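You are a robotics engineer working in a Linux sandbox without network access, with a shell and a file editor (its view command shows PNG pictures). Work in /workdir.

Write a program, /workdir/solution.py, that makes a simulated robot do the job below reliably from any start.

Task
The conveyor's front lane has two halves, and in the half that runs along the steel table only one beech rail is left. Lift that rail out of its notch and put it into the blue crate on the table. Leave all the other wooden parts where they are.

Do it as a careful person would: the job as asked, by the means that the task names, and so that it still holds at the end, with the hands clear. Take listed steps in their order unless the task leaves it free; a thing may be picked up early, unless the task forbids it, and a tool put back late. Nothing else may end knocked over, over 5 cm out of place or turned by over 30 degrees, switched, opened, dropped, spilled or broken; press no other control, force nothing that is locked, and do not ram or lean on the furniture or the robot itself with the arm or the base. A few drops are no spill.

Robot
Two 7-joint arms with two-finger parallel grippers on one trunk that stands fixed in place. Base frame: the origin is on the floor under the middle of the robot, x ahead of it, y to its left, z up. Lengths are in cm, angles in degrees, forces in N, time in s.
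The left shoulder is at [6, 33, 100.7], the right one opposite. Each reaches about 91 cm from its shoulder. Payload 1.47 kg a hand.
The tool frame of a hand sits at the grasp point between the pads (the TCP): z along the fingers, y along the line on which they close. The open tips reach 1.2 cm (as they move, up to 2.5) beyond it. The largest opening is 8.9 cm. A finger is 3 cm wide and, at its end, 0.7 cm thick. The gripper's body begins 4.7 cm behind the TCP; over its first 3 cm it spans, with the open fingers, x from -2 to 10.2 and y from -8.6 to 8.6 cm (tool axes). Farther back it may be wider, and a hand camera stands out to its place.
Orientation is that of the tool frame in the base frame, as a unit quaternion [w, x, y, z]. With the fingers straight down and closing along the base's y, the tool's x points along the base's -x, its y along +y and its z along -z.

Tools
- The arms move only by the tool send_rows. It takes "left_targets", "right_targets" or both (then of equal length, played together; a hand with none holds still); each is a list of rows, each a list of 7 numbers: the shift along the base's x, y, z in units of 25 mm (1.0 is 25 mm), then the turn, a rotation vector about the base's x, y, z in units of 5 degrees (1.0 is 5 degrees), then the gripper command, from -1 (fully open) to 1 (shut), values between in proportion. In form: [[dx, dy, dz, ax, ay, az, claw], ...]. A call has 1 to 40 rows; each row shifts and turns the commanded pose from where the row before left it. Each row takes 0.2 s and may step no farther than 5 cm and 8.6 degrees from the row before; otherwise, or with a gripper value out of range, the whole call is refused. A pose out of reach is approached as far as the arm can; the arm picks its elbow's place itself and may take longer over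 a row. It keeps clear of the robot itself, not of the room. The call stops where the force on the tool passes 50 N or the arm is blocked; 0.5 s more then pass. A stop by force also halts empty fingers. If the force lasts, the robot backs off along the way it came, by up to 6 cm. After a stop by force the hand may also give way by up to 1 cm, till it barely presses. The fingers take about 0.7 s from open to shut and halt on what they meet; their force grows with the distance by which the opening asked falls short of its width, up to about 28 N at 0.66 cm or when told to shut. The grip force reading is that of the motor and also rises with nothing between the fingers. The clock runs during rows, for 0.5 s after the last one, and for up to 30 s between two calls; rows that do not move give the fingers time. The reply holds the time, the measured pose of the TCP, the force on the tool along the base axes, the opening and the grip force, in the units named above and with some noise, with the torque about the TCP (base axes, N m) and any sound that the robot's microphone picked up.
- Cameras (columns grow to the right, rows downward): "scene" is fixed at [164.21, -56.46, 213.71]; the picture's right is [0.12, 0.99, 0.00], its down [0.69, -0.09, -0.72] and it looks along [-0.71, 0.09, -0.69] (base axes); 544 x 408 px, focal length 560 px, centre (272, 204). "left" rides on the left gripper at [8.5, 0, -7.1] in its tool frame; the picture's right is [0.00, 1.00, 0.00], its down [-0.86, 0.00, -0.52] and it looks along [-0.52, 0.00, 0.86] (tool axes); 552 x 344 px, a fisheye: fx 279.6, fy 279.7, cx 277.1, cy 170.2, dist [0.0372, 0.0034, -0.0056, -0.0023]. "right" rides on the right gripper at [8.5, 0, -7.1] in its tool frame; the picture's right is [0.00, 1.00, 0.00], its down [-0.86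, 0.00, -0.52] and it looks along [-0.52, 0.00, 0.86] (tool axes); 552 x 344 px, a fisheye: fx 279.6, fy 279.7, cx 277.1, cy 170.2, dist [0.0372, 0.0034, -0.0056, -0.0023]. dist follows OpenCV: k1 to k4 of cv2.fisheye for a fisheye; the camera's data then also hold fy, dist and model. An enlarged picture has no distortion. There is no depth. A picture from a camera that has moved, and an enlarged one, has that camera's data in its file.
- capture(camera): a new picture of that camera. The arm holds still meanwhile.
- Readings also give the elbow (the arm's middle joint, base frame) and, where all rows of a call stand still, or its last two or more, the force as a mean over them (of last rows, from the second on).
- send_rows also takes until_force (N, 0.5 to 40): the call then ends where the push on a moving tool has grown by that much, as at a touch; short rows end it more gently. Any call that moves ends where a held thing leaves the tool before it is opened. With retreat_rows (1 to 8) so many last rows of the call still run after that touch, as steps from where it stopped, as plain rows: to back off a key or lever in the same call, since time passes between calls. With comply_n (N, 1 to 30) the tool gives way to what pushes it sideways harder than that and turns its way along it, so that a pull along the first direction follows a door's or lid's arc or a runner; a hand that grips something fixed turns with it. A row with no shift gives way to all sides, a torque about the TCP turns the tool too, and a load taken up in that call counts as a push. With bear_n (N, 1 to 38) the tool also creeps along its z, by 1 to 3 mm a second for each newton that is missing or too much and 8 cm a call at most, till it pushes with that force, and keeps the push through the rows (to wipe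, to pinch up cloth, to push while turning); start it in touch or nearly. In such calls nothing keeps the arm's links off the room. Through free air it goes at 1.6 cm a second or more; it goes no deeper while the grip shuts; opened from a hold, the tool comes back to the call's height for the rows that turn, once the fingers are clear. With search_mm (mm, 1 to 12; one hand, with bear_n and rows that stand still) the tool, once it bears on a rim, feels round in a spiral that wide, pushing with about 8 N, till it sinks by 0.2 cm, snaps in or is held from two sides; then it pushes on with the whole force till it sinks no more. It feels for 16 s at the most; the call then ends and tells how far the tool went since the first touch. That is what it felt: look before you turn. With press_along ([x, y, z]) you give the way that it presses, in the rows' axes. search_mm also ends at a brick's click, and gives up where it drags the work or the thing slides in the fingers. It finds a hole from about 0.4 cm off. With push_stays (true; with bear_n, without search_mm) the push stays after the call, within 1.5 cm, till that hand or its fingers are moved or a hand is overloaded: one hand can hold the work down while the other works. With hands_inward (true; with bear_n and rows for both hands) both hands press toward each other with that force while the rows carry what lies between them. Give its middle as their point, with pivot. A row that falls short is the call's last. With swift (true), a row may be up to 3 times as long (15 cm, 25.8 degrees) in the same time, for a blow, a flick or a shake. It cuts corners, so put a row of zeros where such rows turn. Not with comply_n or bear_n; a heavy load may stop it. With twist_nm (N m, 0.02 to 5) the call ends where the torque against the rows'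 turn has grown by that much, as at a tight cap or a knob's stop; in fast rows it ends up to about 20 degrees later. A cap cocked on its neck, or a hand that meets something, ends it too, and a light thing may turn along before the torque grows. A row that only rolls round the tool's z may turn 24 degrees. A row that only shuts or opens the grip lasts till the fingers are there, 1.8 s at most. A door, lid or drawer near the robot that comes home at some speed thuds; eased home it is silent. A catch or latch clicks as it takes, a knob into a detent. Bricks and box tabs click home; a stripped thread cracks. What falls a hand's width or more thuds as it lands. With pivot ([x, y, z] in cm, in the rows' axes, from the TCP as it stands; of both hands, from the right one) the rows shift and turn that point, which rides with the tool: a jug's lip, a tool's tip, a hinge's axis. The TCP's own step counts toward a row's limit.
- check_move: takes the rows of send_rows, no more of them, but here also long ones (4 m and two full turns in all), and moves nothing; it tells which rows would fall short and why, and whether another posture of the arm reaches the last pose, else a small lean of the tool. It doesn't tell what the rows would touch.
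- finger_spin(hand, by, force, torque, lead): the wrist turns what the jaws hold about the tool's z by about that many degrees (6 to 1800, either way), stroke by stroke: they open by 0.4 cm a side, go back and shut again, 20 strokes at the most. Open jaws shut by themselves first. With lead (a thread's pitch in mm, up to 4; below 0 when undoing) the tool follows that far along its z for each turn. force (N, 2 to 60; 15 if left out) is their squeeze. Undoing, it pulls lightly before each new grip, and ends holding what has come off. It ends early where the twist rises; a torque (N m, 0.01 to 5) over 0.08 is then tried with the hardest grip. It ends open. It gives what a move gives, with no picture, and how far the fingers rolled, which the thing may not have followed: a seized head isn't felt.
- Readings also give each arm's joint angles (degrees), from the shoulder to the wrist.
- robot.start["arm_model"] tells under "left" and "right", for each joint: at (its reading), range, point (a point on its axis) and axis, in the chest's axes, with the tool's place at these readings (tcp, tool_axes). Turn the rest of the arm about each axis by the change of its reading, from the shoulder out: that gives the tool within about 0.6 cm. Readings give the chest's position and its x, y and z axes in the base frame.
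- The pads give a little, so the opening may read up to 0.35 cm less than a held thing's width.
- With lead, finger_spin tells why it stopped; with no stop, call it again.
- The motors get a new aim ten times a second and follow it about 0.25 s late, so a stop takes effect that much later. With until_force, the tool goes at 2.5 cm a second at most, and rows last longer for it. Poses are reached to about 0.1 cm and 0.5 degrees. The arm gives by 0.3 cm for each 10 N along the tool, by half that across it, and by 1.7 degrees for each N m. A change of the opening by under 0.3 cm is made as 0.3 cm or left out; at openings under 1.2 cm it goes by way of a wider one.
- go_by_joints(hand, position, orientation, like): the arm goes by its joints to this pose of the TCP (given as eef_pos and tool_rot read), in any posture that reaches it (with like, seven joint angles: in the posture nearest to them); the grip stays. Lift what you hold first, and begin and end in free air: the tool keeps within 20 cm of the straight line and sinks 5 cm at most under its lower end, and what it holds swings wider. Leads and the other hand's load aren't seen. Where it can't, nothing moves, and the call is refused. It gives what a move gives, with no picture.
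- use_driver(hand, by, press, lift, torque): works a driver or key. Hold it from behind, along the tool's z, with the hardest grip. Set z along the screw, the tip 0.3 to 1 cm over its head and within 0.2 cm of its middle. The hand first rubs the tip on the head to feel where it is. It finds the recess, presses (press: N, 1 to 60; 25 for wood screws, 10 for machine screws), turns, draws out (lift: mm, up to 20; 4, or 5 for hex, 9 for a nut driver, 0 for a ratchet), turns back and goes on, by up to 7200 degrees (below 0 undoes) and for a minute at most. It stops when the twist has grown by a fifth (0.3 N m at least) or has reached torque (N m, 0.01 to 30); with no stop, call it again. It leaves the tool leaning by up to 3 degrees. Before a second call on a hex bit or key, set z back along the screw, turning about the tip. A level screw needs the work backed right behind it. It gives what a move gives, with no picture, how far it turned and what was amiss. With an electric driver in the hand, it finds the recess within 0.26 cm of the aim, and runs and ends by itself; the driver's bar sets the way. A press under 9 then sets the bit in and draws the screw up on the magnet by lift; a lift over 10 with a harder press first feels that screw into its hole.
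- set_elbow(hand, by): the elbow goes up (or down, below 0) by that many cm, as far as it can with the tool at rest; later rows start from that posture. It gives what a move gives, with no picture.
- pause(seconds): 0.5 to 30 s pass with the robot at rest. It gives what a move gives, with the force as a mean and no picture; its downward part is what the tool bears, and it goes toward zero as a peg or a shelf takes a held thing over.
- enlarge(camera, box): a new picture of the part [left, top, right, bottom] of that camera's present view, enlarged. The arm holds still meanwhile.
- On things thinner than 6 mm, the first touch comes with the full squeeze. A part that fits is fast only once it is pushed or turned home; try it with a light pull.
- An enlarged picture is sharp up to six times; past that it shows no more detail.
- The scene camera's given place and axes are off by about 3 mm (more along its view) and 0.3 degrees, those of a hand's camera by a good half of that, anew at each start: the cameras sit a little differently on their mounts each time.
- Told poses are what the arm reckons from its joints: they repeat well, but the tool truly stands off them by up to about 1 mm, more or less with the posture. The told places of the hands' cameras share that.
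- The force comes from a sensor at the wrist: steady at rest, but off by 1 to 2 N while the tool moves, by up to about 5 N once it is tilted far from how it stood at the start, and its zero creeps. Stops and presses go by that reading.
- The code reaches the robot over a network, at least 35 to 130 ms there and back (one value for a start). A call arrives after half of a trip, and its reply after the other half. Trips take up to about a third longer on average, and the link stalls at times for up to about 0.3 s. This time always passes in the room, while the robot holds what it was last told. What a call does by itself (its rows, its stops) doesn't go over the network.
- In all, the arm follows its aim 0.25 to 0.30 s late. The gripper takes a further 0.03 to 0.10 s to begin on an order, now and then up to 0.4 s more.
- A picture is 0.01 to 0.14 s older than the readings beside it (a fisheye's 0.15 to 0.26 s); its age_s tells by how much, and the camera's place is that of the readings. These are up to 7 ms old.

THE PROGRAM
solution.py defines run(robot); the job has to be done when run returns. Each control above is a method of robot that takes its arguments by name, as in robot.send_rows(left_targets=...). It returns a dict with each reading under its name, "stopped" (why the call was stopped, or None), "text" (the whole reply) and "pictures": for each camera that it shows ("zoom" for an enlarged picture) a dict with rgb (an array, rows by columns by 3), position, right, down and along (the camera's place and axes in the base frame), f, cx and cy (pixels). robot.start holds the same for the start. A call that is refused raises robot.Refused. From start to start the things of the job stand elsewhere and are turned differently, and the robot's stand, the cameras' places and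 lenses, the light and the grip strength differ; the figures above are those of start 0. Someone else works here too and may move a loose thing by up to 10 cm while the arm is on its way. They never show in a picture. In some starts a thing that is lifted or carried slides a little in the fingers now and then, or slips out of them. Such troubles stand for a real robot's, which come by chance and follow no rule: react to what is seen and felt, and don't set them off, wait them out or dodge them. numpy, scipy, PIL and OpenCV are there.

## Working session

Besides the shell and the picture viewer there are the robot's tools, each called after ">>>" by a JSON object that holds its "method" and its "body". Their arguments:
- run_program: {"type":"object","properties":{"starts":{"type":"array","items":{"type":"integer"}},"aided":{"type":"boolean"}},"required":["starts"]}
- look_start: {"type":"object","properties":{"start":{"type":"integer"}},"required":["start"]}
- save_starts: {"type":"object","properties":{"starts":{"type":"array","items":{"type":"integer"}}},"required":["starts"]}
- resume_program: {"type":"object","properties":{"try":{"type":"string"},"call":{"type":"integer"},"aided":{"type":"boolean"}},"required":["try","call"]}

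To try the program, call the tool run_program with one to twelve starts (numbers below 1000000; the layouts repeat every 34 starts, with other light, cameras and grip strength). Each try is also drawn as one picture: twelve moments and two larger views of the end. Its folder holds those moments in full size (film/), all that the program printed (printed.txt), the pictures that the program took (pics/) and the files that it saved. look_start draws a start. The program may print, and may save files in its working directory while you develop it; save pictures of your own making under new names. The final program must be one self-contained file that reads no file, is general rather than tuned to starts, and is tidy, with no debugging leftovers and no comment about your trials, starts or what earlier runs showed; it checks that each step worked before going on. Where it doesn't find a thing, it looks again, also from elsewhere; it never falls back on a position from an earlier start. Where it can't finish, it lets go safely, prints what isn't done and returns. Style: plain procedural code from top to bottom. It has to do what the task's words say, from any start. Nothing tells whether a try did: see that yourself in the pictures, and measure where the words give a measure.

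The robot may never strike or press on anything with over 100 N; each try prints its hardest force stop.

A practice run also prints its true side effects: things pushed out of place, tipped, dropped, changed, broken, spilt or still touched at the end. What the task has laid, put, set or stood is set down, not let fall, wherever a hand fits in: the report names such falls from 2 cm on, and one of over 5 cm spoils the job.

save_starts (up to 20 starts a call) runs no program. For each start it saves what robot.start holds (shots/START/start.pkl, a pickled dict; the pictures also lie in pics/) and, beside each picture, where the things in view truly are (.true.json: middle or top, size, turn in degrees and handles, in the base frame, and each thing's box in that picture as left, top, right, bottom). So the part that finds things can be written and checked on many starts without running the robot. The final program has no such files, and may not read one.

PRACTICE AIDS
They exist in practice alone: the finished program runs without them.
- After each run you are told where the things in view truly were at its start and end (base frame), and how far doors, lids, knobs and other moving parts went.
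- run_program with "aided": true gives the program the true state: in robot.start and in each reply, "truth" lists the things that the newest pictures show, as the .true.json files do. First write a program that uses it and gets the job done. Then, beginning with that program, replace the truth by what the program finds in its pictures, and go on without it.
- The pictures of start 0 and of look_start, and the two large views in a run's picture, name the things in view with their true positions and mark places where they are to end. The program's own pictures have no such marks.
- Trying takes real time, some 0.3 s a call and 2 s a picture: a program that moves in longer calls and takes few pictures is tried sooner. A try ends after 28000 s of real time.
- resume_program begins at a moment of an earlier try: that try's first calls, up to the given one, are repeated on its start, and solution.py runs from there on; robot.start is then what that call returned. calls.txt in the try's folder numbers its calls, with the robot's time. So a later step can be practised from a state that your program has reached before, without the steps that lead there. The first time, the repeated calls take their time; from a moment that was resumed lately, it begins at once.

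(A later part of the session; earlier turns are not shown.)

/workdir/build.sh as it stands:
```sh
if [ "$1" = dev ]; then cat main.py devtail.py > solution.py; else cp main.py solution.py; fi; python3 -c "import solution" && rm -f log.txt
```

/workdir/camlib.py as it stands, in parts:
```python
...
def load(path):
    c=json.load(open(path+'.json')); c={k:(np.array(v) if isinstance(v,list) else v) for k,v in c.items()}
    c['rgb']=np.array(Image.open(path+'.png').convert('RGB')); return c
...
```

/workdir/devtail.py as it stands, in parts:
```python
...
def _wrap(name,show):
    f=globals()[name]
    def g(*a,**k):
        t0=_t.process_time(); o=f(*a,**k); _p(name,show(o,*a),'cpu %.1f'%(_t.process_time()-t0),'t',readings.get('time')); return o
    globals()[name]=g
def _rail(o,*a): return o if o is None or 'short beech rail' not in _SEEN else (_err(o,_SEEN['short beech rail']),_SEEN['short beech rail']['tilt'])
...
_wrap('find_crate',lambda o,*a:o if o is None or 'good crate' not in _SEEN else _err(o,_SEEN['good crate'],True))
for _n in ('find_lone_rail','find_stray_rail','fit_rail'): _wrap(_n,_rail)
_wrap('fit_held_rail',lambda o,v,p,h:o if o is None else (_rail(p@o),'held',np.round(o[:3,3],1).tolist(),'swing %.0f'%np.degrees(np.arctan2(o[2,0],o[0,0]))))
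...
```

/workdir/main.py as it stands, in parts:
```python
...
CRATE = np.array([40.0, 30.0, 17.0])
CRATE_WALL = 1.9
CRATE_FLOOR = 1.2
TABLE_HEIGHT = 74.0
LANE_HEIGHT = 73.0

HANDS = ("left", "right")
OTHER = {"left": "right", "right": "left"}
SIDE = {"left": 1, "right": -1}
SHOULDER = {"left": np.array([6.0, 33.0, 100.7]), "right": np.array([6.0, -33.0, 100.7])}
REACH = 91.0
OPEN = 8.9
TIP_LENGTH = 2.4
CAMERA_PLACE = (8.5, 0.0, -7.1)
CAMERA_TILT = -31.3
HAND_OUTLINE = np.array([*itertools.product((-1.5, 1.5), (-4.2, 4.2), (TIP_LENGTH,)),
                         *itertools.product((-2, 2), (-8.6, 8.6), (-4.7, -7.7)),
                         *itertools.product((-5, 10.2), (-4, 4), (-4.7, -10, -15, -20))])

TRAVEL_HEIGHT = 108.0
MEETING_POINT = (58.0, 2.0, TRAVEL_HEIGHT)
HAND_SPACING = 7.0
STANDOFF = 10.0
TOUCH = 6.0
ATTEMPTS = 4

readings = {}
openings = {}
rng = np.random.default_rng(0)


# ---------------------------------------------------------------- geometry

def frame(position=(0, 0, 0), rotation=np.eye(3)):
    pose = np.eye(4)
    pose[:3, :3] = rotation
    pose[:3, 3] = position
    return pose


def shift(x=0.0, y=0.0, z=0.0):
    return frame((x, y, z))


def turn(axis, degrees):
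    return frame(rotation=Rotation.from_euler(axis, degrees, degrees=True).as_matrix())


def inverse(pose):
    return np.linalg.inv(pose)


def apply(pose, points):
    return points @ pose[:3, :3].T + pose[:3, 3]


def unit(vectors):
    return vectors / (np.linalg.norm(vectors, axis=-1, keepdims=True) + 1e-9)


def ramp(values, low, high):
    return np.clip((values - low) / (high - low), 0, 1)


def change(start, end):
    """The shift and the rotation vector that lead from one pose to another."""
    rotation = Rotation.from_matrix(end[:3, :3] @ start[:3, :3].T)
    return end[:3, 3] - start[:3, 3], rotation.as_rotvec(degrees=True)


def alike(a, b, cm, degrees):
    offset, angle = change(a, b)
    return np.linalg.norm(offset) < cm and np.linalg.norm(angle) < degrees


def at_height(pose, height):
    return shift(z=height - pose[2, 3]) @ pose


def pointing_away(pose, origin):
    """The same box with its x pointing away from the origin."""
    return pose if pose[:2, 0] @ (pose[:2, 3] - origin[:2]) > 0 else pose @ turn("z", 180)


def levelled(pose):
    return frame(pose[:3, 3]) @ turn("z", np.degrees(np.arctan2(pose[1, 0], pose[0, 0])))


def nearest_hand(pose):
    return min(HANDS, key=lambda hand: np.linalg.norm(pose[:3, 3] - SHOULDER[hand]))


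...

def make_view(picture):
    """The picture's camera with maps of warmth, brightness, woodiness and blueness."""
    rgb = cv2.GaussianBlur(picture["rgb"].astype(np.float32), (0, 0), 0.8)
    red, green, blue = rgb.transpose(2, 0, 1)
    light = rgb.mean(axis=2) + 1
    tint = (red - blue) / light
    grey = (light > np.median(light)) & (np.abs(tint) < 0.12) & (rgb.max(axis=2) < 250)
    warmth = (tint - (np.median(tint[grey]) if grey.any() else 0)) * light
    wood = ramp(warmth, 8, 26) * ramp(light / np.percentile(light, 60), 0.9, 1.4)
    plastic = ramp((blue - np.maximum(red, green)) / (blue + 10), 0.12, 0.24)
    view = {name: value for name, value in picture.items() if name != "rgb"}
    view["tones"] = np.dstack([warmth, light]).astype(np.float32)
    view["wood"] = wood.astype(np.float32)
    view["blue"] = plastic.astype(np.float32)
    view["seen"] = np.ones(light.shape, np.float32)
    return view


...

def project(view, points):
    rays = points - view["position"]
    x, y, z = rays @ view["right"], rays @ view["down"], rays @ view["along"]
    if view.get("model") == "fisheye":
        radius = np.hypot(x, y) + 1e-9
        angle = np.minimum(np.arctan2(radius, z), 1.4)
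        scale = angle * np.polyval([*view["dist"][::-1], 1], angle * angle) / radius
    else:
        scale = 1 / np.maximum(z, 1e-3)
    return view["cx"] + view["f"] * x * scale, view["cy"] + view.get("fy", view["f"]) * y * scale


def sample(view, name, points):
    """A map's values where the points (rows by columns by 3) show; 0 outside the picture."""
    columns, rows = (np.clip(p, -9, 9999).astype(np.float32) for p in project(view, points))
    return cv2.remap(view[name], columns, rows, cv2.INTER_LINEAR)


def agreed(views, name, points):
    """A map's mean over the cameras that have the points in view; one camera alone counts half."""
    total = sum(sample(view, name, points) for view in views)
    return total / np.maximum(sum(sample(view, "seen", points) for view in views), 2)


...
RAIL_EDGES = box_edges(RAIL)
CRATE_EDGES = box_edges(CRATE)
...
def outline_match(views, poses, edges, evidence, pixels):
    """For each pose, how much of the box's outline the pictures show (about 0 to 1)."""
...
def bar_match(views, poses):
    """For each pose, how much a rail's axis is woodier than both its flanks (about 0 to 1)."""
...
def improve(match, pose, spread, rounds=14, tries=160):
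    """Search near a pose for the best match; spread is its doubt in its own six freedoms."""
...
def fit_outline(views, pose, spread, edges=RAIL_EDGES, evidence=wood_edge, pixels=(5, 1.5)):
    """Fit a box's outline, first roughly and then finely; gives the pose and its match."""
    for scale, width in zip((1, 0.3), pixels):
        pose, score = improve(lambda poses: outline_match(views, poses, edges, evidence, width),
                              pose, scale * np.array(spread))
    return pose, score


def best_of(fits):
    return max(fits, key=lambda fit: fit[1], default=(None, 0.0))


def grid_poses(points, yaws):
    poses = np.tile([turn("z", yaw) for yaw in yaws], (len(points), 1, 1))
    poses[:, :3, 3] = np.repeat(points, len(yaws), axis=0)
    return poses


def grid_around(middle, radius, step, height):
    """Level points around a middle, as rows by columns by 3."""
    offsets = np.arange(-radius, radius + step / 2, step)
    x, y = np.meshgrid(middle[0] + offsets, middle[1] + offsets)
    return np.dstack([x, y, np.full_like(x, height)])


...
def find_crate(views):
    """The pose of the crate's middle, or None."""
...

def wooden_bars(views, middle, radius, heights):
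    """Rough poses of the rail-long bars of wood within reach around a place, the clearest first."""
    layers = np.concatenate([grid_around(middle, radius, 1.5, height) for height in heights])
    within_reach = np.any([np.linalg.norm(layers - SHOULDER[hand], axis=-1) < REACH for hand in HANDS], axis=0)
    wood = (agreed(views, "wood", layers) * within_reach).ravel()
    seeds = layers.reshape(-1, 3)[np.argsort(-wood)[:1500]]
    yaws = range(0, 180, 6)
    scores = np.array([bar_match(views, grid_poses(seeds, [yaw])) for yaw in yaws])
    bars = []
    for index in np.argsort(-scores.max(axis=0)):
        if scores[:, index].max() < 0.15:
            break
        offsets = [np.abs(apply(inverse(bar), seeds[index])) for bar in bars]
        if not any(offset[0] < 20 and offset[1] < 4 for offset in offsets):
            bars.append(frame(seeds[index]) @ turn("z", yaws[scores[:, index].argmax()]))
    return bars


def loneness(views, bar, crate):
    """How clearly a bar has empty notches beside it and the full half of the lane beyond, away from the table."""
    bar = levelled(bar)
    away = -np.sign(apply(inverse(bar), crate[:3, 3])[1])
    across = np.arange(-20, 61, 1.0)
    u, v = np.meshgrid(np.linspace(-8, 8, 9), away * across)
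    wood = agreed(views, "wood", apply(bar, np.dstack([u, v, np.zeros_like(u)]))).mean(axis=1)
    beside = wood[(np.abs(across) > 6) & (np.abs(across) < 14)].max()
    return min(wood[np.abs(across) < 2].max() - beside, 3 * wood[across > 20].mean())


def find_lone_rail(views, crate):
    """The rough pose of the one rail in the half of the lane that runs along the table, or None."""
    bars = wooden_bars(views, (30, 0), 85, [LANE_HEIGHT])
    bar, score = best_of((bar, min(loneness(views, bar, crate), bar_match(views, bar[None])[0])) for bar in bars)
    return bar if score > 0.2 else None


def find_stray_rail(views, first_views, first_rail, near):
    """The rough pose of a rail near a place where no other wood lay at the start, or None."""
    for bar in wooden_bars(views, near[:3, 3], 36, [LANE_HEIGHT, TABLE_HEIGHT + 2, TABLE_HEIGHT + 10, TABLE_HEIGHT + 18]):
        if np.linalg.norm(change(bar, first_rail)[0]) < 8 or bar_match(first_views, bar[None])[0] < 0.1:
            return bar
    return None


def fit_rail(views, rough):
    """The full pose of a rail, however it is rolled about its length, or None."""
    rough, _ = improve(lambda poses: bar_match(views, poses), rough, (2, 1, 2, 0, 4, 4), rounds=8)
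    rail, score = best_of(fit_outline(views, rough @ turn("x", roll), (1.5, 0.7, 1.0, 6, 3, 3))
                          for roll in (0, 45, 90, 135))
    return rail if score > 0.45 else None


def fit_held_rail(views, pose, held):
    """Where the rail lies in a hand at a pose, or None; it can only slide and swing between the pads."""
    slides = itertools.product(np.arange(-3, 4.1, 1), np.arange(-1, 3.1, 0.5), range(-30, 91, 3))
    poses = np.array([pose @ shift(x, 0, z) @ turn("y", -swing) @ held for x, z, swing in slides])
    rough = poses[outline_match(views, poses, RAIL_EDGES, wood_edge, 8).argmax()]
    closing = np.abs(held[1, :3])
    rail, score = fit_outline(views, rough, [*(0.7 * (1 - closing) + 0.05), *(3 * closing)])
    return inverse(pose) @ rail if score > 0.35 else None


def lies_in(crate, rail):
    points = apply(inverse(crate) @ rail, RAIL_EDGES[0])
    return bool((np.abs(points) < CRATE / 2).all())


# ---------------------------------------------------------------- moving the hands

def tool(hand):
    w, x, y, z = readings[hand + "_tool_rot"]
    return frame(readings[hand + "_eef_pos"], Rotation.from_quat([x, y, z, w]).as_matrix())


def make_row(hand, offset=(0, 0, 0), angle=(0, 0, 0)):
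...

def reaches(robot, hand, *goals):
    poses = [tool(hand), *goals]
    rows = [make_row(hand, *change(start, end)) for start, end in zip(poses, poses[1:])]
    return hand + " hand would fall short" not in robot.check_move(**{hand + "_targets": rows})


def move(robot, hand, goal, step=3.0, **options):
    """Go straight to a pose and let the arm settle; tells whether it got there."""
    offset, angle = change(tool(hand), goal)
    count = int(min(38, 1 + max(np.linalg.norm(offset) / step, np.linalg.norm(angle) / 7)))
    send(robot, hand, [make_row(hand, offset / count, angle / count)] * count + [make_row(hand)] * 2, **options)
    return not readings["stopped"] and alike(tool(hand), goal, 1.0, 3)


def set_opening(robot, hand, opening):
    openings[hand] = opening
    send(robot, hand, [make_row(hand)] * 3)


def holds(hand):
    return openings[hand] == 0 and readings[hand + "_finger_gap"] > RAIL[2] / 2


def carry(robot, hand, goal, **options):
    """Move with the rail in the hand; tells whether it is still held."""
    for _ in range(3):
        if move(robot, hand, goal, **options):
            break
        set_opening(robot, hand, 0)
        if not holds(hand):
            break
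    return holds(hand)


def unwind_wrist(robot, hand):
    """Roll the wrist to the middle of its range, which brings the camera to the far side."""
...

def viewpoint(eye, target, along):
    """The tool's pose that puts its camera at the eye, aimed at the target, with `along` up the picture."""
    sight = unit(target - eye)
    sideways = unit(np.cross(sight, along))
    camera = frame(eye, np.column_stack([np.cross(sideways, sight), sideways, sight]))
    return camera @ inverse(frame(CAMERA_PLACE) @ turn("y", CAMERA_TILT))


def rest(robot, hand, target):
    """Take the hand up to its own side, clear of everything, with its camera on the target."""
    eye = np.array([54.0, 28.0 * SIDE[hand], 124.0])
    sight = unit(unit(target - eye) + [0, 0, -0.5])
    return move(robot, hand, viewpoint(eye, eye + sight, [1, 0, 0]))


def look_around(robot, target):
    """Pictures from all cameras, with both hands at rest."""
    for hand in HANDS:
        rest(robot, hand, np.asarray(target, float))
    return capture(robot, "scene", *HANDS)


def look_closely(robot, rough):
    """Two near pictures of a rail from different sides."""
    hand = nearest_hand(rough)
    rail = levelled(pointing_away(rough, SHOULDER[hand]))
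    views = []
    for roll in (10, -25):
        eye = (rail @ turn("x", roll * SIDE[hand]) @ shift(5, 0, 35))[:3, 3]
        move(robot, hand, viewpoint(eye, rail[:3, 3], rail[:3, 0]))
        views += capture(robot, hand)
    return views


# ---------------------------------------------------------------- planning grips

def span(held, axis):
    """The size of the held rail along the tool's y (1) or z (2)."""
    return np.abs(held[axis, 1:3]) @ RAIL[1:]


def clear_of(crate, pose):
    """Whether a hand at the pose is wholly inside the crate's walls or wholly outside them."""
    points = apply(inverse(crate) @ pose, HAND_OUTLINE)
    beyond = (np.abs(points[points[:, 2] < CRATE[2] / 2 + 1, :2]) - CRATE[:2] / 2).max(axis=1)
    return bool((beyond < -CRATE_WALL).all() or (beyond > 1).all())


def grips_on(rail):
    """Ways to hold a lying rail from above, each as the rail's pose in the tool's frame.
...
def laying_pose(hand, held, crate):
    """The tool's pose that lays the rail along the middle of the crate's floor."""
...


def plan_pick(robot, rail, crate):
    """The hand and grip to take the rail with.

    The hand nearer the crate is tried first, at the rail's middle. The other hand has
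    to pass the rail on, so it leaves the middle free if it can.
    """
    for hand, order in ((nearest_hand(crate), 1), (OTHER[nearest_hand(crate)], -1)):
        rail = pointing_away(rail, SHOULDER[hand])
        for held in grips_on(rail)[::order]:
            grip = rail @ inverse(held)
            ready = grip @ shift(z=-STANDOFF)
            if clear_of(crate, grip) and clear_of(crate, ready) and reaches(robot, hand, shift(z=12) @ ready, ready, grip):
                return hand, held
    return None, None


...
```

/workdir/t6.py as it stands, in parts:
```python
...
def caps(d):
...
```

```bash
cd /workdir && cat > t7.py <<'E'
import sys,glob,json,numpy as np,re,cv2
from camlib import load
from main import *
from t6 import caps
def refs(p):
    rgb=cv2.GaussianBlur(p['rgb'].astype(np.float32),(0,0),0.8); light=rgb.mean(2)+1; tint=(rgb[...,0]-rgb[...,2])/light
    g=(light>np.median(light))&(np.abs(tint)<0.3)&(rgb.max(2)<250)
    H=light.shape[0]; low=np.zeros_like(g); low[290:,60:500]=True; f=low&(light<np.percentile(light[low],25))
    gr=(rgb[...,1]-(rgb[...,0]+rgb[...,2])/2)/light
    return np.median(tint[g]),np.percentile(tint[g],35),(rgb[f][:,0]-rgb[f][:,2]).mean()/light[f].mean(),tint,light
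for d in sorted(glob.glob(f'runs/{sys.argv[1]}_start*')):
  for cam in ('left','right'):
    a=refs(load(d+f'/pics/000_{cam}')); out=[]
    for c in caps(d):
        if c['camera']!=cam: continue
        p=load(c['file']); r=c['rail']; ctr=np.array(r['centre'])
        if np.linalg.norm(p['position']-ctr)>45 or np.linalg.norm(p['position']-ctr)<12: continue
        x,y=project(p,ctr)
        if not(2<x<550 and 2<y<342): continue
        b=refs(p); t=b[3][int(y)-1:int(y)+2,int(x)-1:int(x)+2].mean()
        out.append(f"rail {t:.2f} med {b[0]:.2f} p35 {b[1]:.2f} fin {b[2]:.2f}")
    if out: print(d[5:],cam,f"start med {a[0]:.2f} p35 {a[1]:.2f} fin {a[2]:.2f} ||",' | '.join(out[:1]+out[-1:]))
E
python3 t7.py 011
```

```text
011_start0 right start med -0.01 p35 -0.05 fin 0.04 || rail 0.19 med -0.02 p35 -0.05 fin -0.02 | rail 0.24 med 0.01 p35 0.00 fin -0.01
011_start12 left start med 0.06 p35 0.03 fin 0.10 || rail 0.33 med 0.05 p35 0.02 fin 0.11 | rail 0.34 med 0.06 p35 0.05 fin 0.10
011_start12 right start med 0.09 p35 0.07 fin 0.15 || rail 0.41 med 0.07 p35 0.02 fin 0.15 | rail 0.32 med 0.10 p35 0.09 fin 0.11
011_start13 left start med 0.01 p35 -0.01 fin 0.03 || rail 0.23 med -0.01 p35 -0.02 fin 0.05 | rail 0.28 med -0.01 p35 -0.02 fin 0.02
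011_start13 right start med -0.07 p35 -0.09 fin -0.06 || rail 0.19 med -0.06 p35 -0.07 fin -0.04 | rail 0.15 med -0.06 p35 -0.08 fin -0.11
011_start15 left start med -0.09 p35 -0.12 fin -0.09 || rail 0.18 med -0.11 p35 -0.15 fin -0.06 | rail 0.18 med -0.12 p35 -0.15 fin -0.10
011_start15 right start med -0.16 p35 -0.18 fin -0.17 || rail 0.12 med -0.12 p35 -0.15 fin -0.16 | rail 0.10 med -0.16 p35 -0.17 fin -0.22
011_start18 left start med 0.03 p35 -0.01 fin 0.04 || rail 0.25 med -0.00 p35 -0.02 fin 0.06 | rail 0.28 med 0.00 p35 -0.01 fin 0.05
011_start18 right start med -0.08 p35 -0.09 fin -0.07 || rail 0.18 med -0.06 p35 -0.07 fin -0.07 | rail 0.15 med -0.07 p35 -0.08 fin -0.13
011_start20 right start med -0.03 p35 -0.07 fin -0.01 || rail 0.24 med -0.04 p35 -0.07 fin -0.00 | rail 0.23 med -0.02 p35 -0.02 fin -0.06
011_start24 left start med -0.02 p35 -0.04 fin -0.00 || rail 0.23 med -0.03 p35 -0.05 fin -0.00 | rail 0.28 med -0.02 p35 -0.04 fin -0.04
011_start24 right start med -0.01 p35 -0.03 fin -0.01 || rail 0.27 med -0.01 p35 -0.02 fin 0.01 | rail 0.26 med -0.01 p35 -0.02 fin -0.06
011_start26 left start med -0.04 p35 -0.06 fin -0.02 || rail 0.25 med -0.05 p35 -0.07 fin -0.01 | rail 0.27 med -0.05 p35 -0.07 fin -0.03
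011_start26 right start med -0.04 p35 -0.05 fin -0.02 || rail 0.28 med -0.01 p35 -0.06 fin 0.01 | rail 0.25 med -0.02 p35 -0.03 fin -0.05
011_start33 left start med -0.01 p35 -0.06 fin -0.02 || rail 0.22 med -0.05 p35 -0.08 fin -0.01 | rail 0.25 med -0.06 p35 -0.08 fin -0.02
011_start33 right start med -0.09 p35 -0.10 fin -0.07 || rail 0.19 med -0.05 p35 -0.09 fin -0.05 | rail 0.19 med -0.06 p35 -0.08 fin -0.18
011_start4 left start med 0.05 p35 0.02 fin 0.08 || rail 0.33 med 0.04 p35 0.02 fin 0.10 | rail 0.39 med 0.07 p35 0.05 fin 0.10
011_start4 right start med 0.03 p35 -0.05 fin -0.07 || rail 0.25 med -0.04 p35 -0.05 fin -0.04 | rail 0.25 med -0.03 p35 -0.05 fin -0.19
011_start7 left start med -0.00 p35 -0.03 fin 0.01 || rail 0.24 med -0.03 p35 -0.05 fin 0.01 | rail 0.27 med -0.02 p35 -0.03 fin -0.01
011_start7 right start med -0.07 p35 -0.09 fin -0.06 || rail 0.24 med -0.06 p35 -0.09 fin -0.06 | rail 0.19 med 0.03 p35 -0.05 fin -0.17
011_start8 left start med -0.05 p35 -0.08 fin -0.05 || rail 0.22 med -0.05 p35 -0.09 fin -0.03 | rail 0.25 med -0.06 p35 -0.08 fin -0.05
011_start8 right start med -0.02 p35 -0.03 fin 0.01 || rail 0.28 med 0.01 p35 -0.03 fin 0.03 | rail 0.27 med 0.01 p35 0.01 fin -0.10
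```

```bash
cd /workdir && python3 - <<'E'
s=open('main.py').read()
def sub(a,b,new):
    global s
    i=s.index(a); j=s.index(b,i) if b else len(s); s=s[:i]+new+s[j:]
sub('CRATE_FLOOR = 1.2','readings = {}','''CRATE_FLOOR = 1.2
TABLE_HEIGHT = 74.0
LANE_HEIGHT = 73.0
RIM_HEIGHT = TABLE_HEIGHT + CRATE[2]
LYING_HEIGHTS = np.arange(LANE_HEIGHT, RIM_HEIGHT + 2, 3.2)

HANDS = ("left", "right")
OTHER = {"left": "right", "right": "left"}
SIDE = {"left": 1, "right": -1}
SHOULDER = {"left": np.array([6.0, 33.0, 100.7]), "right": np.array([6.0, -33.0, 100.7])}
REACH = 91.0
WRIST_REACH = 68.5
HAND_LENGTH = 24.7
OPEN = 8.9
TIP_LENGTH = 2.4
CAMERA_PLACE = (8.5, 0.0, -7.1)
CAMERA_TILT = -31.3
HAND_OUTLINE = np.array([*itertools.product((-1.5, 1.5), (-4.2, 4.2), (TIP_LENGTH,)),
                         *itertools.product((-2, 2), (-8.6, 8.6), (-4.7, -7.7)),
                         *itertools.product((-5, 10.2), (-4, 4), (-4.7, -10, -15, -20))])

HOVER_HEIGHT = RIM_HEIGHT + 7
TRAVEL_HEIGHT = RIM_HEIGHT + 18
MEETING_POINT = (58.0, 2.0, TRAVEL_HEIGHT)
HAND_SPACING = 7.0
STANDOFF = 10.0
TOUCH_FORCE = 6.0
ATTEMPTS = 4

''')
s=s.replace('openings = {}\n','openings = {}\nneutrals = {}\n')
sub('def make_view','def project','''def neutral_colour(picture):
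    """The colour, at unit brightness, in which a camera shows the steel and white things around."""
    pixels = cv2.blur(picture["rgb"].astype(np.float32), (3, 3)).reshape(-1, 3) + 1
    light = pixels.mean(axis=1)
    tint = (pixels[:, 0] - pixels[:, 2]) / light
    pale = (light > np.percentile(light, 40)) & (np.abs(tint) < 0.35) & (pixels.max(axis=1) < 250)
    low, high = np.percentile(tint[pale], (25, 55))
    colour = pixels[pale & (tint >= low) & (tint <= high)].mean(axis=0)
    return colour / colour.mean()


def make_view(camera, picture):
    """The picture's camera data with maps of warmth, brightness, woodiness and blueness."""
    rgb = cv2.GaussianBlur(picture["rgb"].astype(np.float32), (0, 0), 0.8)
    light = rgb.mean(axis=2) + 1
    headroom = 255 - rgb.min(axis=2)
    cast = np.clip((neutrals[camera][0] - neutrals[camera][2]) * light, -headroom, headroom)
    warmth = rgb[..., 0] - rgb[..., 2] - cast
    red, green, blue = (rgb / neutrals[camera]).transpose(2, 0, 1)
    maps = {"tones": np.dstack([warmth, light]),
            "wood": ramp(warmth, 10, 28) * ramp(light / np.percentile(light, 60), 0.9, 1.4),
            "blue": ramp((blue - np.maximum(red, green)) / (blue + 10), 0.16, 0.28),
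            "seen": np.ones_like(light)}
    return {**picture, **{name: values.astype(np.float32) for name, values in maps.items()}}


def capture(robot, *cameras):
    return [make_view(camera, robot.capture(camera=camera)["pictures"][camera]) for camera in cameras]


''')
sub('def wooden_bars','def loneness','''def wooden_bars(views, middle, radius, heights):
    """Rough poses of the rail-long bars of wood within reach around a place, the clearest first."""
    layers = np.concatenate([grid_around(middle, radius, 1.5, height) for height in heights])
    reach = np.min([np.linalg.norm(layers - SHOULDER[hand], axis=-1) for hand in HANDS], axis=0)
    wood = agreed(views, "wood", layers) * (reach < REACH)
    seeds = layers.reshape(-1, 3)[np.argsort(-wood.ravel())[:min(3000, 1 + (wood > 0.2).sum())]]
    yaws = range(0, 180, 6)
    scores = np.array([bar_match(views, grid_poses(seeds, [yaw])) for yaw in yaws])
    bars = []
    for index in np.argsort(-scores.max(axis=0)):
        if scores[:, index].max() < 0.15:
            break
        offsets = [np.abs(apply(inverse(bar), seeds[index])) for bar in bars]
        if not any(offset[0] < 20 and offset[1] < 4 for offset in offsets):
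            bars.append(frame(seeds[index]) @ turn("z", yaws[scores[:, index].argmax()]))
    return bars


''')
sub('def find_stray_rail','def fit_held_rail','''def fit_rail(views, near):
    """The full pose and the match of the clearest rail near a place, be it flat, on edge or in a notch."""
    fits = []
    for bar in wooden_bars(views, near[:3, 3], 13.5, LYING_HEIGHTS)[:2]:
        rough, _ = improve(lambda poses: bar_match(views, poses), bar, (2, 1, 2, 0, 6, 4))
        fits += [fit_outline(views, rough @ turn("x", roll), (1.5, 0.7, 1.0, 6, 3, 3)) for roll in (0, 45, 90, 135)]
    return best_of(fits)


''')
sub('def lies_in','# ---------------------------------------------------------------- moving','''def lies_in(crate, rail):
    return rail is not None and bool((np.abs(apply(inverse(crate) @ rail, RAIL_EDGES[0])) < CRATE / 2 + 0.5).all())


def is_ours(rail, first_rail, first_views):
    """Whether a rail lies by the lone rail's notch or where there was no wood to begin with."""
    axis = apply(rail, np.linspace([-12, 0, 0], [12, 0, 0], 9))[None]
    wood_before = max(sample(view, "wood", axis).mean() for view in first_views)
    return np.linalg.norm(change(first_rail, rail)[0]) < 12 or wood_before < 0.4


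''')
sub('def viewpoint','def rest','''def eased(hand, pose):
    """The pose with the hand leant outward as far as it takes to keep the arm from stretching."""
    wrist = (pose @ shift(z=-HAND_LENGTH))[:3, 3] - SHOULDER[hand]
    lean = np.clip(2.5 * (np.linalg.norm(wrist) - WRIST_REACH), 0, 25) * unit(np.cross(pose[:3, 2], wrist))
    return frame(pose[:3, 3], Rotation.from_rotvec(lean, degrees=True).as_matrix() @ pose[:3, :3])


def viewpoint(eye, target, along):
    """The tool's pose that puts its camera at the eye, aimed at the target, with `along` up the picture."""
    sight = unit(target - eye)
    sideways = unit(np.cross(sight, along))
    camera = frame(eye, np.column_stack([np.cross(sideways, sight), sideways, sight]))
    return camera @ inverse(frame(CAMERA_PLACE) @ turn("y", CAMERA_TILT))


''')
sub('def rest','# ---------------------------------------------------------------- planning','''def rest(robot, hand, target):
    """Take the hand up to its own side, clear of everything, with its camera toward the target."""
    eye = np.array([54.0, 28.0 * SIDE[hand], 124.0])
    move(robot, hand, viewpoint(eye, eye + unit(target[:3, 3] - eye) - [0, 0, 0.5], [1, 0, 0]))


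def look_around(robot, target):
    """Pictures from all cameras, with both hands at rest."""
    for hand in HANDS:
        rest(robot, hand, target)
    return capture(robot, "scene", *HANDS)


def look_closely(robot, target):
    """Two near pictures of a long thing: from straight above, and from the side that the arm is on."""
    hand = nearest_hand(target)
    target = levelled(pointing_away(target, SHOULDER[hand]))
    side = np.sign(apply(inverse(target), SHOULDER[hand])[1])
    views = []
    for roll in (3, -28):
        eye = (target @ turn("x", roll * side) @ shift(4, 0, 37))[:3, 3]
        move(robot, hand, eased(hand, viewpoint(eye, target[:3, 3], target[:3, 0])))
        views += capture(robot, hand)
    return views


''')
sub('def plan_pick',None,'''def lifting_way(grip):
    """From the grip out of the notch, back from the bolts on the lane's wall, and up."""
    drawn_back = frame(-4 * levelled(grip)[:3, 0] + [0, 0, 7]) @ grip
    return [shift(z=5) @ grip, drawn_back, at_height(drawn_back, TRAVEL_HEIGHT)]


def grip_pose(hand, rail, held):
    return pointing_away(rail, SHOULDER[hand]) @ inverse(held)


def plan_picks(robot, rail, crate):
    """The hands and grips that the rail can be taken with, the best first.

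    Best is the hand nearer the crate, at the rail's middle. The other hand has to
    pass the rail on, so it leaves the middle free if it can.
    """
    plans = []
    for hand, order in ((nearest_hand(crate), 1), (OTHER[nearest_hand(crate)], -1)):
        for held in grips_on(pointing_away(rail, SHOULDER[hand]))[::order]:
            grip = grip_pose(hand, rail, held)
            ready = grip @ shift(z=-STANDOFF)
            way = [at_height(ready, HOVER_HEIGHT), ready, grip]
            if all(clear_of(crate, pose) for pose in way) and reaches(robot, hand, way):
                plans.append((hand, held))
    return plans


# ---------------------------------------------------------------- the steps of the job

def survey(robot):
    """The crate, the lone rail and the pictures that show how everything lay; None for what is not found."""
    views = [make_view(camera, picture) for camera, picture in robot.start["pictures"].items()]
    for x, y in ((65, 0), (45, 60), (45, -60), (95, 0)):
        views = views[-3:] + look_around(robot, shift(x, y, LANE_HEIGHT))
        crate = find_crate(views)
        rough = None if crate is None else find_lone_rail(views, crate)
        if rough is not None:
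            close_views = look_closely(robot, rough)
            rail, match = fit_rail(close_views, rough)
            if match > 0.45 and loneness(close_views, rail, crate) > 0.1:
                return crate, rail, views
    return None, None, views


def close_on(robot, hand, grip, held):
    """Go in from the standoff and shut the fingers; backs out again unless they have the rail."""
    ready, opening = tool(hand), openings[hand]
    if move(robot, hand, grip, step=1.0, until_force=TOUCH_FORCE):
        set_opening(robot, hand, 0)
        if abs(readings[hand + "_finger_gap"] - span(held, 1)) < 0.6:
            return True
        set_opening(robot, hand, opening)
    move(robot, hand, ready, step=2.0)
    return False


def pick_up(robot, hand, rail, held):
    """Make sure that the rail is still there, take it and lift it; tells whether the hand has it."""
    ready = grip_pose(hand, rail, held) @ shift(z=-STANDOFF)
    openings[hand] = span(held, 1) + 2.4
    if move(robot, hand, at_height(ready, HOVER_HEIGHT)) and move(robot, hand, ready):
        rail, match = fit_outline(capture(robot, hand), rail, [0, *(0.3 * np.abs(held[1, 1:3])), 0, 0, 0])
        grip = grip_pose(hand, rail, held)
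        if match > 0.35 and close_on(robot, hand, grip, held):
            if all(carry(robot, hand, pose, step) for pose, step in zip(lifting_way(grip), (1, 2, 3))):
                return True
    set_opening(robot, hand, span(held, 1) + 2.4)
    move(robot, hand, at_height(tool(hand), max(HOVER_HEIGHT, tool(hand)[2, 3])))
    return False


def hand_over(robot, giver, held):
    """Pass the rail to the other hand; gives that hand's grip on it, or None.

    The hands meet at a right angle. A rail that has swung in the fingers is levelled first.
    """
    taker = OTHER[giver]
    lie = frame(rotation=held[:3, :3])
    crosswise = turn("x", -90 * SIDE[giver]) @ lie
    meeting = frame(MEETING_POINT) @ turn("x", 180 - 45 * SIDE[giver]) @ lie
    openings[taker] = span(crosswise, 1) + 2.8
    slid, slants = held, itertools.cycle((0, 20, -20))
    for _ in range(2 * ATTEMPTS):
        eye = (meeting @ inverse(crosswise) @ turn("x", next(slants)) @ shift(-2, 0, -33))[:3, 3]
        move(robot, taker, viewpoint(eye, meeting[:3, 3], meeting[:3, 0]))
        if not carry(robot, giver, meeting @ inverse(slid)):
            return None
        seen = fit_held_rail(capture(robot, taker, giver), tool(giver), held)
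        if seen is None:
            continue
        slid = seen
        rail = tool(giver) @ slid
        taken = shift(min(0.0, -inverse(slid)[0, 3] - HAND_SPACING), 0, 0.6) @ crosswise
        grip = rail @ inverse(taken)
        if (alike(rail, meeting, 3.0, 10) and move(robot, taker, grip @ shift(z=-STANDOFF))
                and close_on(robot, taker, grip, taken)):
            set_opening(robot, giver, span(held, 1) + 3.0)
            move(robot, giver, tool(giver) @ shift(z=-12))
            return taken
    return None


def lower(robot, hand, way):
    """Follow a way down slowly till something touches; tells whether it did."""
    for pose in way:
        move(robot, hand, pose, step=0.35, until_force=TOUCH_FORCE)
        if readings["stopped"]:
            return True
    return False


def lay_in_crate(robot, hand, held, crate):
    """Carry the rail over the crate, see where that stands now, and let go once the floor is touched."""
    rest(robot, OTHER[hand], crate)
    for attempt in range(1, ATTEMPTS + 1):
        hover = at_height(laying_pose(hand, held, crate), HOVER_HEIGHT)
        if not carry(robot, hand, eased(hand, hover)):
            return
        seen = find_crate(capture(robot, "scene", *HANDS))
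        crate = crate if seen is None else seen
        goal = laying_pose(hand, held, crate)
        last_chance = attempt == ATTEMPTS
        if last_chance or (seen is not None and alike(at_height(goal, HOVER_HEIGHT), hover, 2.0, 8)):
            touched = lower(robot, hand, [eased(hand, shift(z=height) @ goal) for height in (3, -4)])
            if last_chance or not holds(hand) or (touched and tool(hand)[2, 3] < goal[2, 3] + 2):
                break
    set_opening(robot, hand, span(held, 1) + 2.4)
    move(robot, hand, eased(hand, hover))


def put_back(robot, hand, rail, held):
    """Lay the rail down where it was taken from."""
    grip = grip_pose(hand, rail, held)
    lifted, drawn_back, top = lifting_way(grip)
    if carry(robot, hand, top):
        lower(robot, hand, [drawn_back, lifted, shift(z=-1) @ grip])
        set_opening(robot, hand, span(held, 1) + 2.4)
        move(robot, hand, tool(hand) @ shift(z=-STANDOFF))
        move(robot, hand, at_height(tool(hand), HOVER_HEIGHT))


def bring_to_crate(robot, hand, held, rail, crate):
    """One go at moving the rail, which ends with empty hands; gives where it was last held."""
    rest(robot, OTHER[hand], rail)
    if not pick_up(robot, hand, rail, held):
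        return tool(hand)
    if hand != nearest_hand(crate):
        taken = hand_over(robot, hand, held)
        if taken is None:
            rest(robot, OTHER[hand], rail)
            if holds(hand):
                put_back(robot, hand, rail, held)
            return tool(hand)
        hand, held = OTHER[hand], taken
    lay_in_crate(robot, hand, held, crate)
    return tool(hand)


def find_again(robot, crate, last_held, first_rail, first_views):
    """The crate and the rail as they lie now; the rail is sought in the crate, then near where it was last held."""
    openings.update(left=OPEN, right=OPEN)
    below = at_height(last_held, TABLE_HEIGHT)
    views = look_around(robot, below)
    seen = find_crate(views)
    crate = crate if seen is None else seen
    inside = crate @ shift(z=-5)
    rail, match = fit_rail(look_closely(robot, inside), inside)
    if match > 0.3 and lies_in(crate, rail):
        return crate, rail
    bars = wooden_bars(views, below[:3, 3], 36, LYING_HEIGHTS)
    for bar in [bar for bar in bars if is_ours(bar, first_rail, first_views)][:3]:
        rest(robot, OTHER[nearest_hand(bar)], bar)
        rail, match = fit_rail(look_closely(robot, bar), bar)
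        if match > 0.45 and is_ours(rail, first_rail, first_views):
            return crate, rail
    return crate, None


def run(robot):
    readings.update(robot.start)
    openings.update(left=OPEN, right=OPEN)
    neutrals.update({camera: neutral_colour(picture) for camera, picture in robot.start["pictures"].items()})
    for hand in HANDS:
        unwind_wrist(robot, hand)

    crate, first_rail, first_views = survey(robot)
    if first_rail is None:
        print("Not done: the lone rail and the crate were not both found; nothing was moved.")
        return

    rail = first_rail
    for attempt in range(ATTEMPTS):
        plans = plan_picks(robot, rail, crate)
        if not plans:
            break
        hand, held = plans[attempt // 2 % len(plans)]
        last_held = bring_to_crate(robot, hand, held, rail, crate)
        crate, rail = find_again(robot, crate, last_held, first_rail, first_views)
        if rail is None or lies_in(crate, rail):
            break

    for hand in HANDS:
        rest(robot, hand, crate)
    if lies_in(crate, rail):
        print("Done: the rail lies in the crate.")
    elif rail is None:
        print("Not done: the rail is not to be seen in the crate or near where it was last held.")
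    else:
        print("Not done: the rail could not be brought from where it lies into the crate.")
''')
s=s.replace('''def reaches(robot, hand, *goals):
    poses = [tool(hand), *goals]''','''def reaches(robot, hand, way):
    poses = [tool(hand), *way]''')
s=s.replace('def carry(robot, hand, goal, **options):','def carry(robot, hand, goal, step=3.0):').replace('if move(robot, hand, goal, **options):','if move(robot, hand, goal, step):')
open('main.py','w').write(s)
d=open('devtail.py').read()
d=d.replace("for _n in ('find_lone_rail','find_stray_rail','fit_rail'): _wrap(_n,_rail)","_wrap('find_lone_rail',_rail); _wrap('fit_rail',lambda o,*a:_rail(o[0]))\n_wrap('loneness',lambda o,*a:'%.2f'%o); _wrap('plan_picks',lambda o,*a:[(h,float(g[0,3])) for h,g in o]); _wrap('is_ours',lambda o,r,*a:(bool(o),np.round(r[:3,3],1).tolist()))")
open('devtail.py','w').write(d)
E
sh build.sh dev
cat > t5.py <<'E'
import pickle,json,sys,time,numpy as np
import main as M
from main import *
def err(pose,t):
    L=frame(t['centre'])@turn('z',t['yaw']); d=inverse(L)@pose
    if d[0,0]<0: d=d@turn('z',180)
    return np.round(d[:3,3],1), np.round([(np.degrees(np.arctan2(d[2,1],d[1,1]))+90)%180-90,np.degrees(np.arcsin(d[2,0])),np.degrees(np.arctan2(d[1,0],d[0,0]))],1)
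if __name__=='__main__':
  for s in map(int,sys.argv[1:]):
    d=pickle.load(open(f'shots/{s}/start.pkl','rb')); t=json.load(open(f'shots/{s}/pics/000_scene.true.json'))['things']
    neutrals.update({c:neutral_colour(p) for c,p in d['pictures'].items()})
    views=[make_view(*p) for p in d['pictures'].items()]
    c=find_crate(views); out=f'{s:2d} '
    e=err(c,{'centre':np.array(t[1]['top'])+[0,0,7.3],'yaw':t[1]['yaw']}); out+=f"{e[0][:2]} {e[1][2]} {outline_match(views,c[None],CRATE_EDGES,blue_edge,4)[0]:.2f}"
    bars=wooden_bars(views,(30,0),85,[LANE_HEIGHT])
    r=sorted([(min(loneness(views,b,c),bar_match(views,b[None])[0]),i) for i,b in enumerate(bars)])[::-1]
    print(out,'| n',len(bars),[round(float(x[0]),2) for x in r[:2]],err(bars[r[0][1]],t[0])[0][:2])
E
python3 t5.py $(seq 0 33)
```

```text
 0 [0.6 1. ] 1.1 0.77 | n 8 [0.79, 0.25] [-1.  -0.2]
 1 [0.2 0.4] 0.0 0.87 | n 9 [0.71, 0.17] [-1.3  0.7]
 2 [0.4 0.3] 0.1 0.82 | n 8 [0.7, 0.03] [-2.8  0.6]
 3 [0.  0.7] 0.8 0.84 | n 8 [0.78, 0.14] [-0.9 -0.4]
 4 [-0.6 -0.2] 0.8 0.88 | n 8 [0.81, 0.05] [-1.7  0.4]
 5 [-0.3 -0.5] -0.4 0.79 | n 6 [0.76, 0.25] [-0.9 -0.4]
 6 [-0.2  0.4] 0.7 0.84 | n 9 [0.81, 0.24] [-0.9  0.4]
 7 [-0.6 -0.3] -0.6 0.84 | n 7 [0.77, 0.02] [-0.6  0.6]
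 8 [ 0.1 -0.1] 0.3 0.72 | n 6 [0.79, 0.04] [-4.5  0.4]
 9 [-0.7  0.3] -0.9 0.78 | n 5 [0.68, 0.07] [1.5 1.5]
10 [-0.3  0.1] 0.2 0.86 | n 8 [0.77, 0.23] [-1.3 -0.7]
11 [ 0.2 -0.2] 0.2 0.78 | n 6 [0.79, 0.06] [-1.7 -0.3]
12 [0.6 0.2] -0.6 0.60 | n 3 [0.6, 0.02] [0.1 0.7]
13 [-0.1 -0.7] -0.0 0.80 | n 8 [0.75, 0.16] [-0.9 -0.4]
14 [ 0.6 -0. ] -0.1 0.69 | n 5 [0.83, 0.23] [-0.6 -0.6]
15 [-0.3 -0.3] 0.2 0.78 | n 7 [0.79, 0.04] [0.4 0.4]
16 [-0.7 -0.5] -0.4 0.85 | n 4 [0.82, 0.04] [-1.7  0.4]
17 [0.2 0.3] 0.4 0.85 | n 5 [0.84, 0.14] [-0.9 -0.4]
18 [0.4 0.8] 1.0 0.80 | n 6 [0.83, 0.2] [-1.3 -0.7]
19 [0.5 0.5] 0.3 0.93 | n 8 [0.76, 0.14] [-0.9 -0.4]
20 [-0.   0.3] 0.2 0.88 | n 2 [0.79, 0.01] [-3.  -0.2]
21 [ 0.1 -0.5] 0.4 0.82 | n 5 [0.48, 0.18] [0.4 0.4]
22 [-0.2 -0.5] 0.2 0.82 | n 7 [0.76, 0.23] [-0.9 -0.4]
23 [ 0.5 -0.1] -0.1 0.85 | n 4 [0.81, 0.25] [-0.9  0.4]
24 [-0.2 -0.1] -0.6 0.81 | n 8 [0.78, 0.15] [-1.3  0.7]
25 [-0.8 -0.7] 0.3 0.76 | n 7 [0.73, 0.15] [-4.5  0.4]
26 [0.1 0.6] -0.5 0.85 | n 5 [0.69, 0.39] [0.1 0.7]
27 [-0.4 -0.7] -0.1 0.84 | n 4 [0.54, 0.14] [-4.5 -0.4]
28 [ 0.  -0.5] -0.3 0.78 | n 5 [0.79, 0.04] [-4.1  0.7]
29 [-0.1 -0.5] 0.3 0.81 | n 7 [0.81, 0.21] [0.1 0.7]
30 [-0.  -0.5] -1.2 0.78 | n 4 [0.84, 0.21] [-0.2 -0.4]
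31 [-0.8 -0.6] -0.2 0.89 | n 9 [0.76, 0.15] [-0.9 -0.4]
32 [ 0.1 -0.2] -1.6 0.76 | n 7 [0.72, 0.15] [-0.2  0.4]
33 [0.3 0.1] -0.1 0.85 | n 5 [0.82, 0.11] [-1.7  0.4]
```

```bash
cd /workdir && sed -i 's/return bar if score > 0.2 else None/return bar if score > 0.3 else None/' main.py && sh build.sh dev && cat > sm.py <<'E'
import sys,re,glob,numpy as np
num=lambda s:[float(x) for x in re.findall(r'-?\d+\.?\d*',s)]
for d in sorted(glob.glob(f'runs/{sys.argv[1]}_start*'),key=lambda x:int(x.split('start')[1])):
    L=open(d+'/log.txt').read().split('\n'); out=[]; sc=[]; lone=''
    elb=min(int(m.group(1)) for l in L for m in [re.search(r"'elb', \[-?\d+, -?\d+, (-?\d+)\]",l)] if m)
    for l in L:
        l=re.sub(r' cpu.*','',l); s=' s%.2f'%max(sc) if sc else ''
        if 'score' in l:
            if '[' in l: n=num(l); out.append(f'pre s{n[0]} {n[2]},{n[3]}')
            else: sc.append(float(l.split()[1]))
        elif l.startswith('loneness'): lone=l.split()[1]
        elif l.startswith('plan_picks'): out.append(f'lone {lone} '+l[11:].replace("'",'')); lone=''
        elif 'None' in l and l.startswith(('fi')): out.append(l+s); sc=[]
        elif l.startswith('find_crate'): n=num(l); out.append(f'K{np.hypot(n[0],n[1]):.1f}{s}'); sc=[]
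        elif l.startswith('fit_rail'): n=num(l); out.append(f'R {n[0]},{n[1]},{n[2]} r{n[3]:.0f}/{n[6]:.0f} p{n[4]}{s}'); sc=[]
        elif l.startswith('fit_held'): n=num(l); out.append(f'H e{np.linalg.norm(n[:3]):.1f} {n[7]},{n[9]} sw{n[10]:.0f}{s}'); sc=[]
        elif l.startswith('is_ours'): out.append(l)
        elif 'False' in l and not ('force on' in l and num(l)[2]<76): out.append(re.sub(r"stopped in row.*?: ",'',l).split(", 'elb")[0][5:150])
        elif '!!' in l: out.append(l.strip())
    print(d[9:],'e',elb,' | '.join(out).replace('(','').replace(')','').replace(', ',' '))
E
```

```text
(no output)
```

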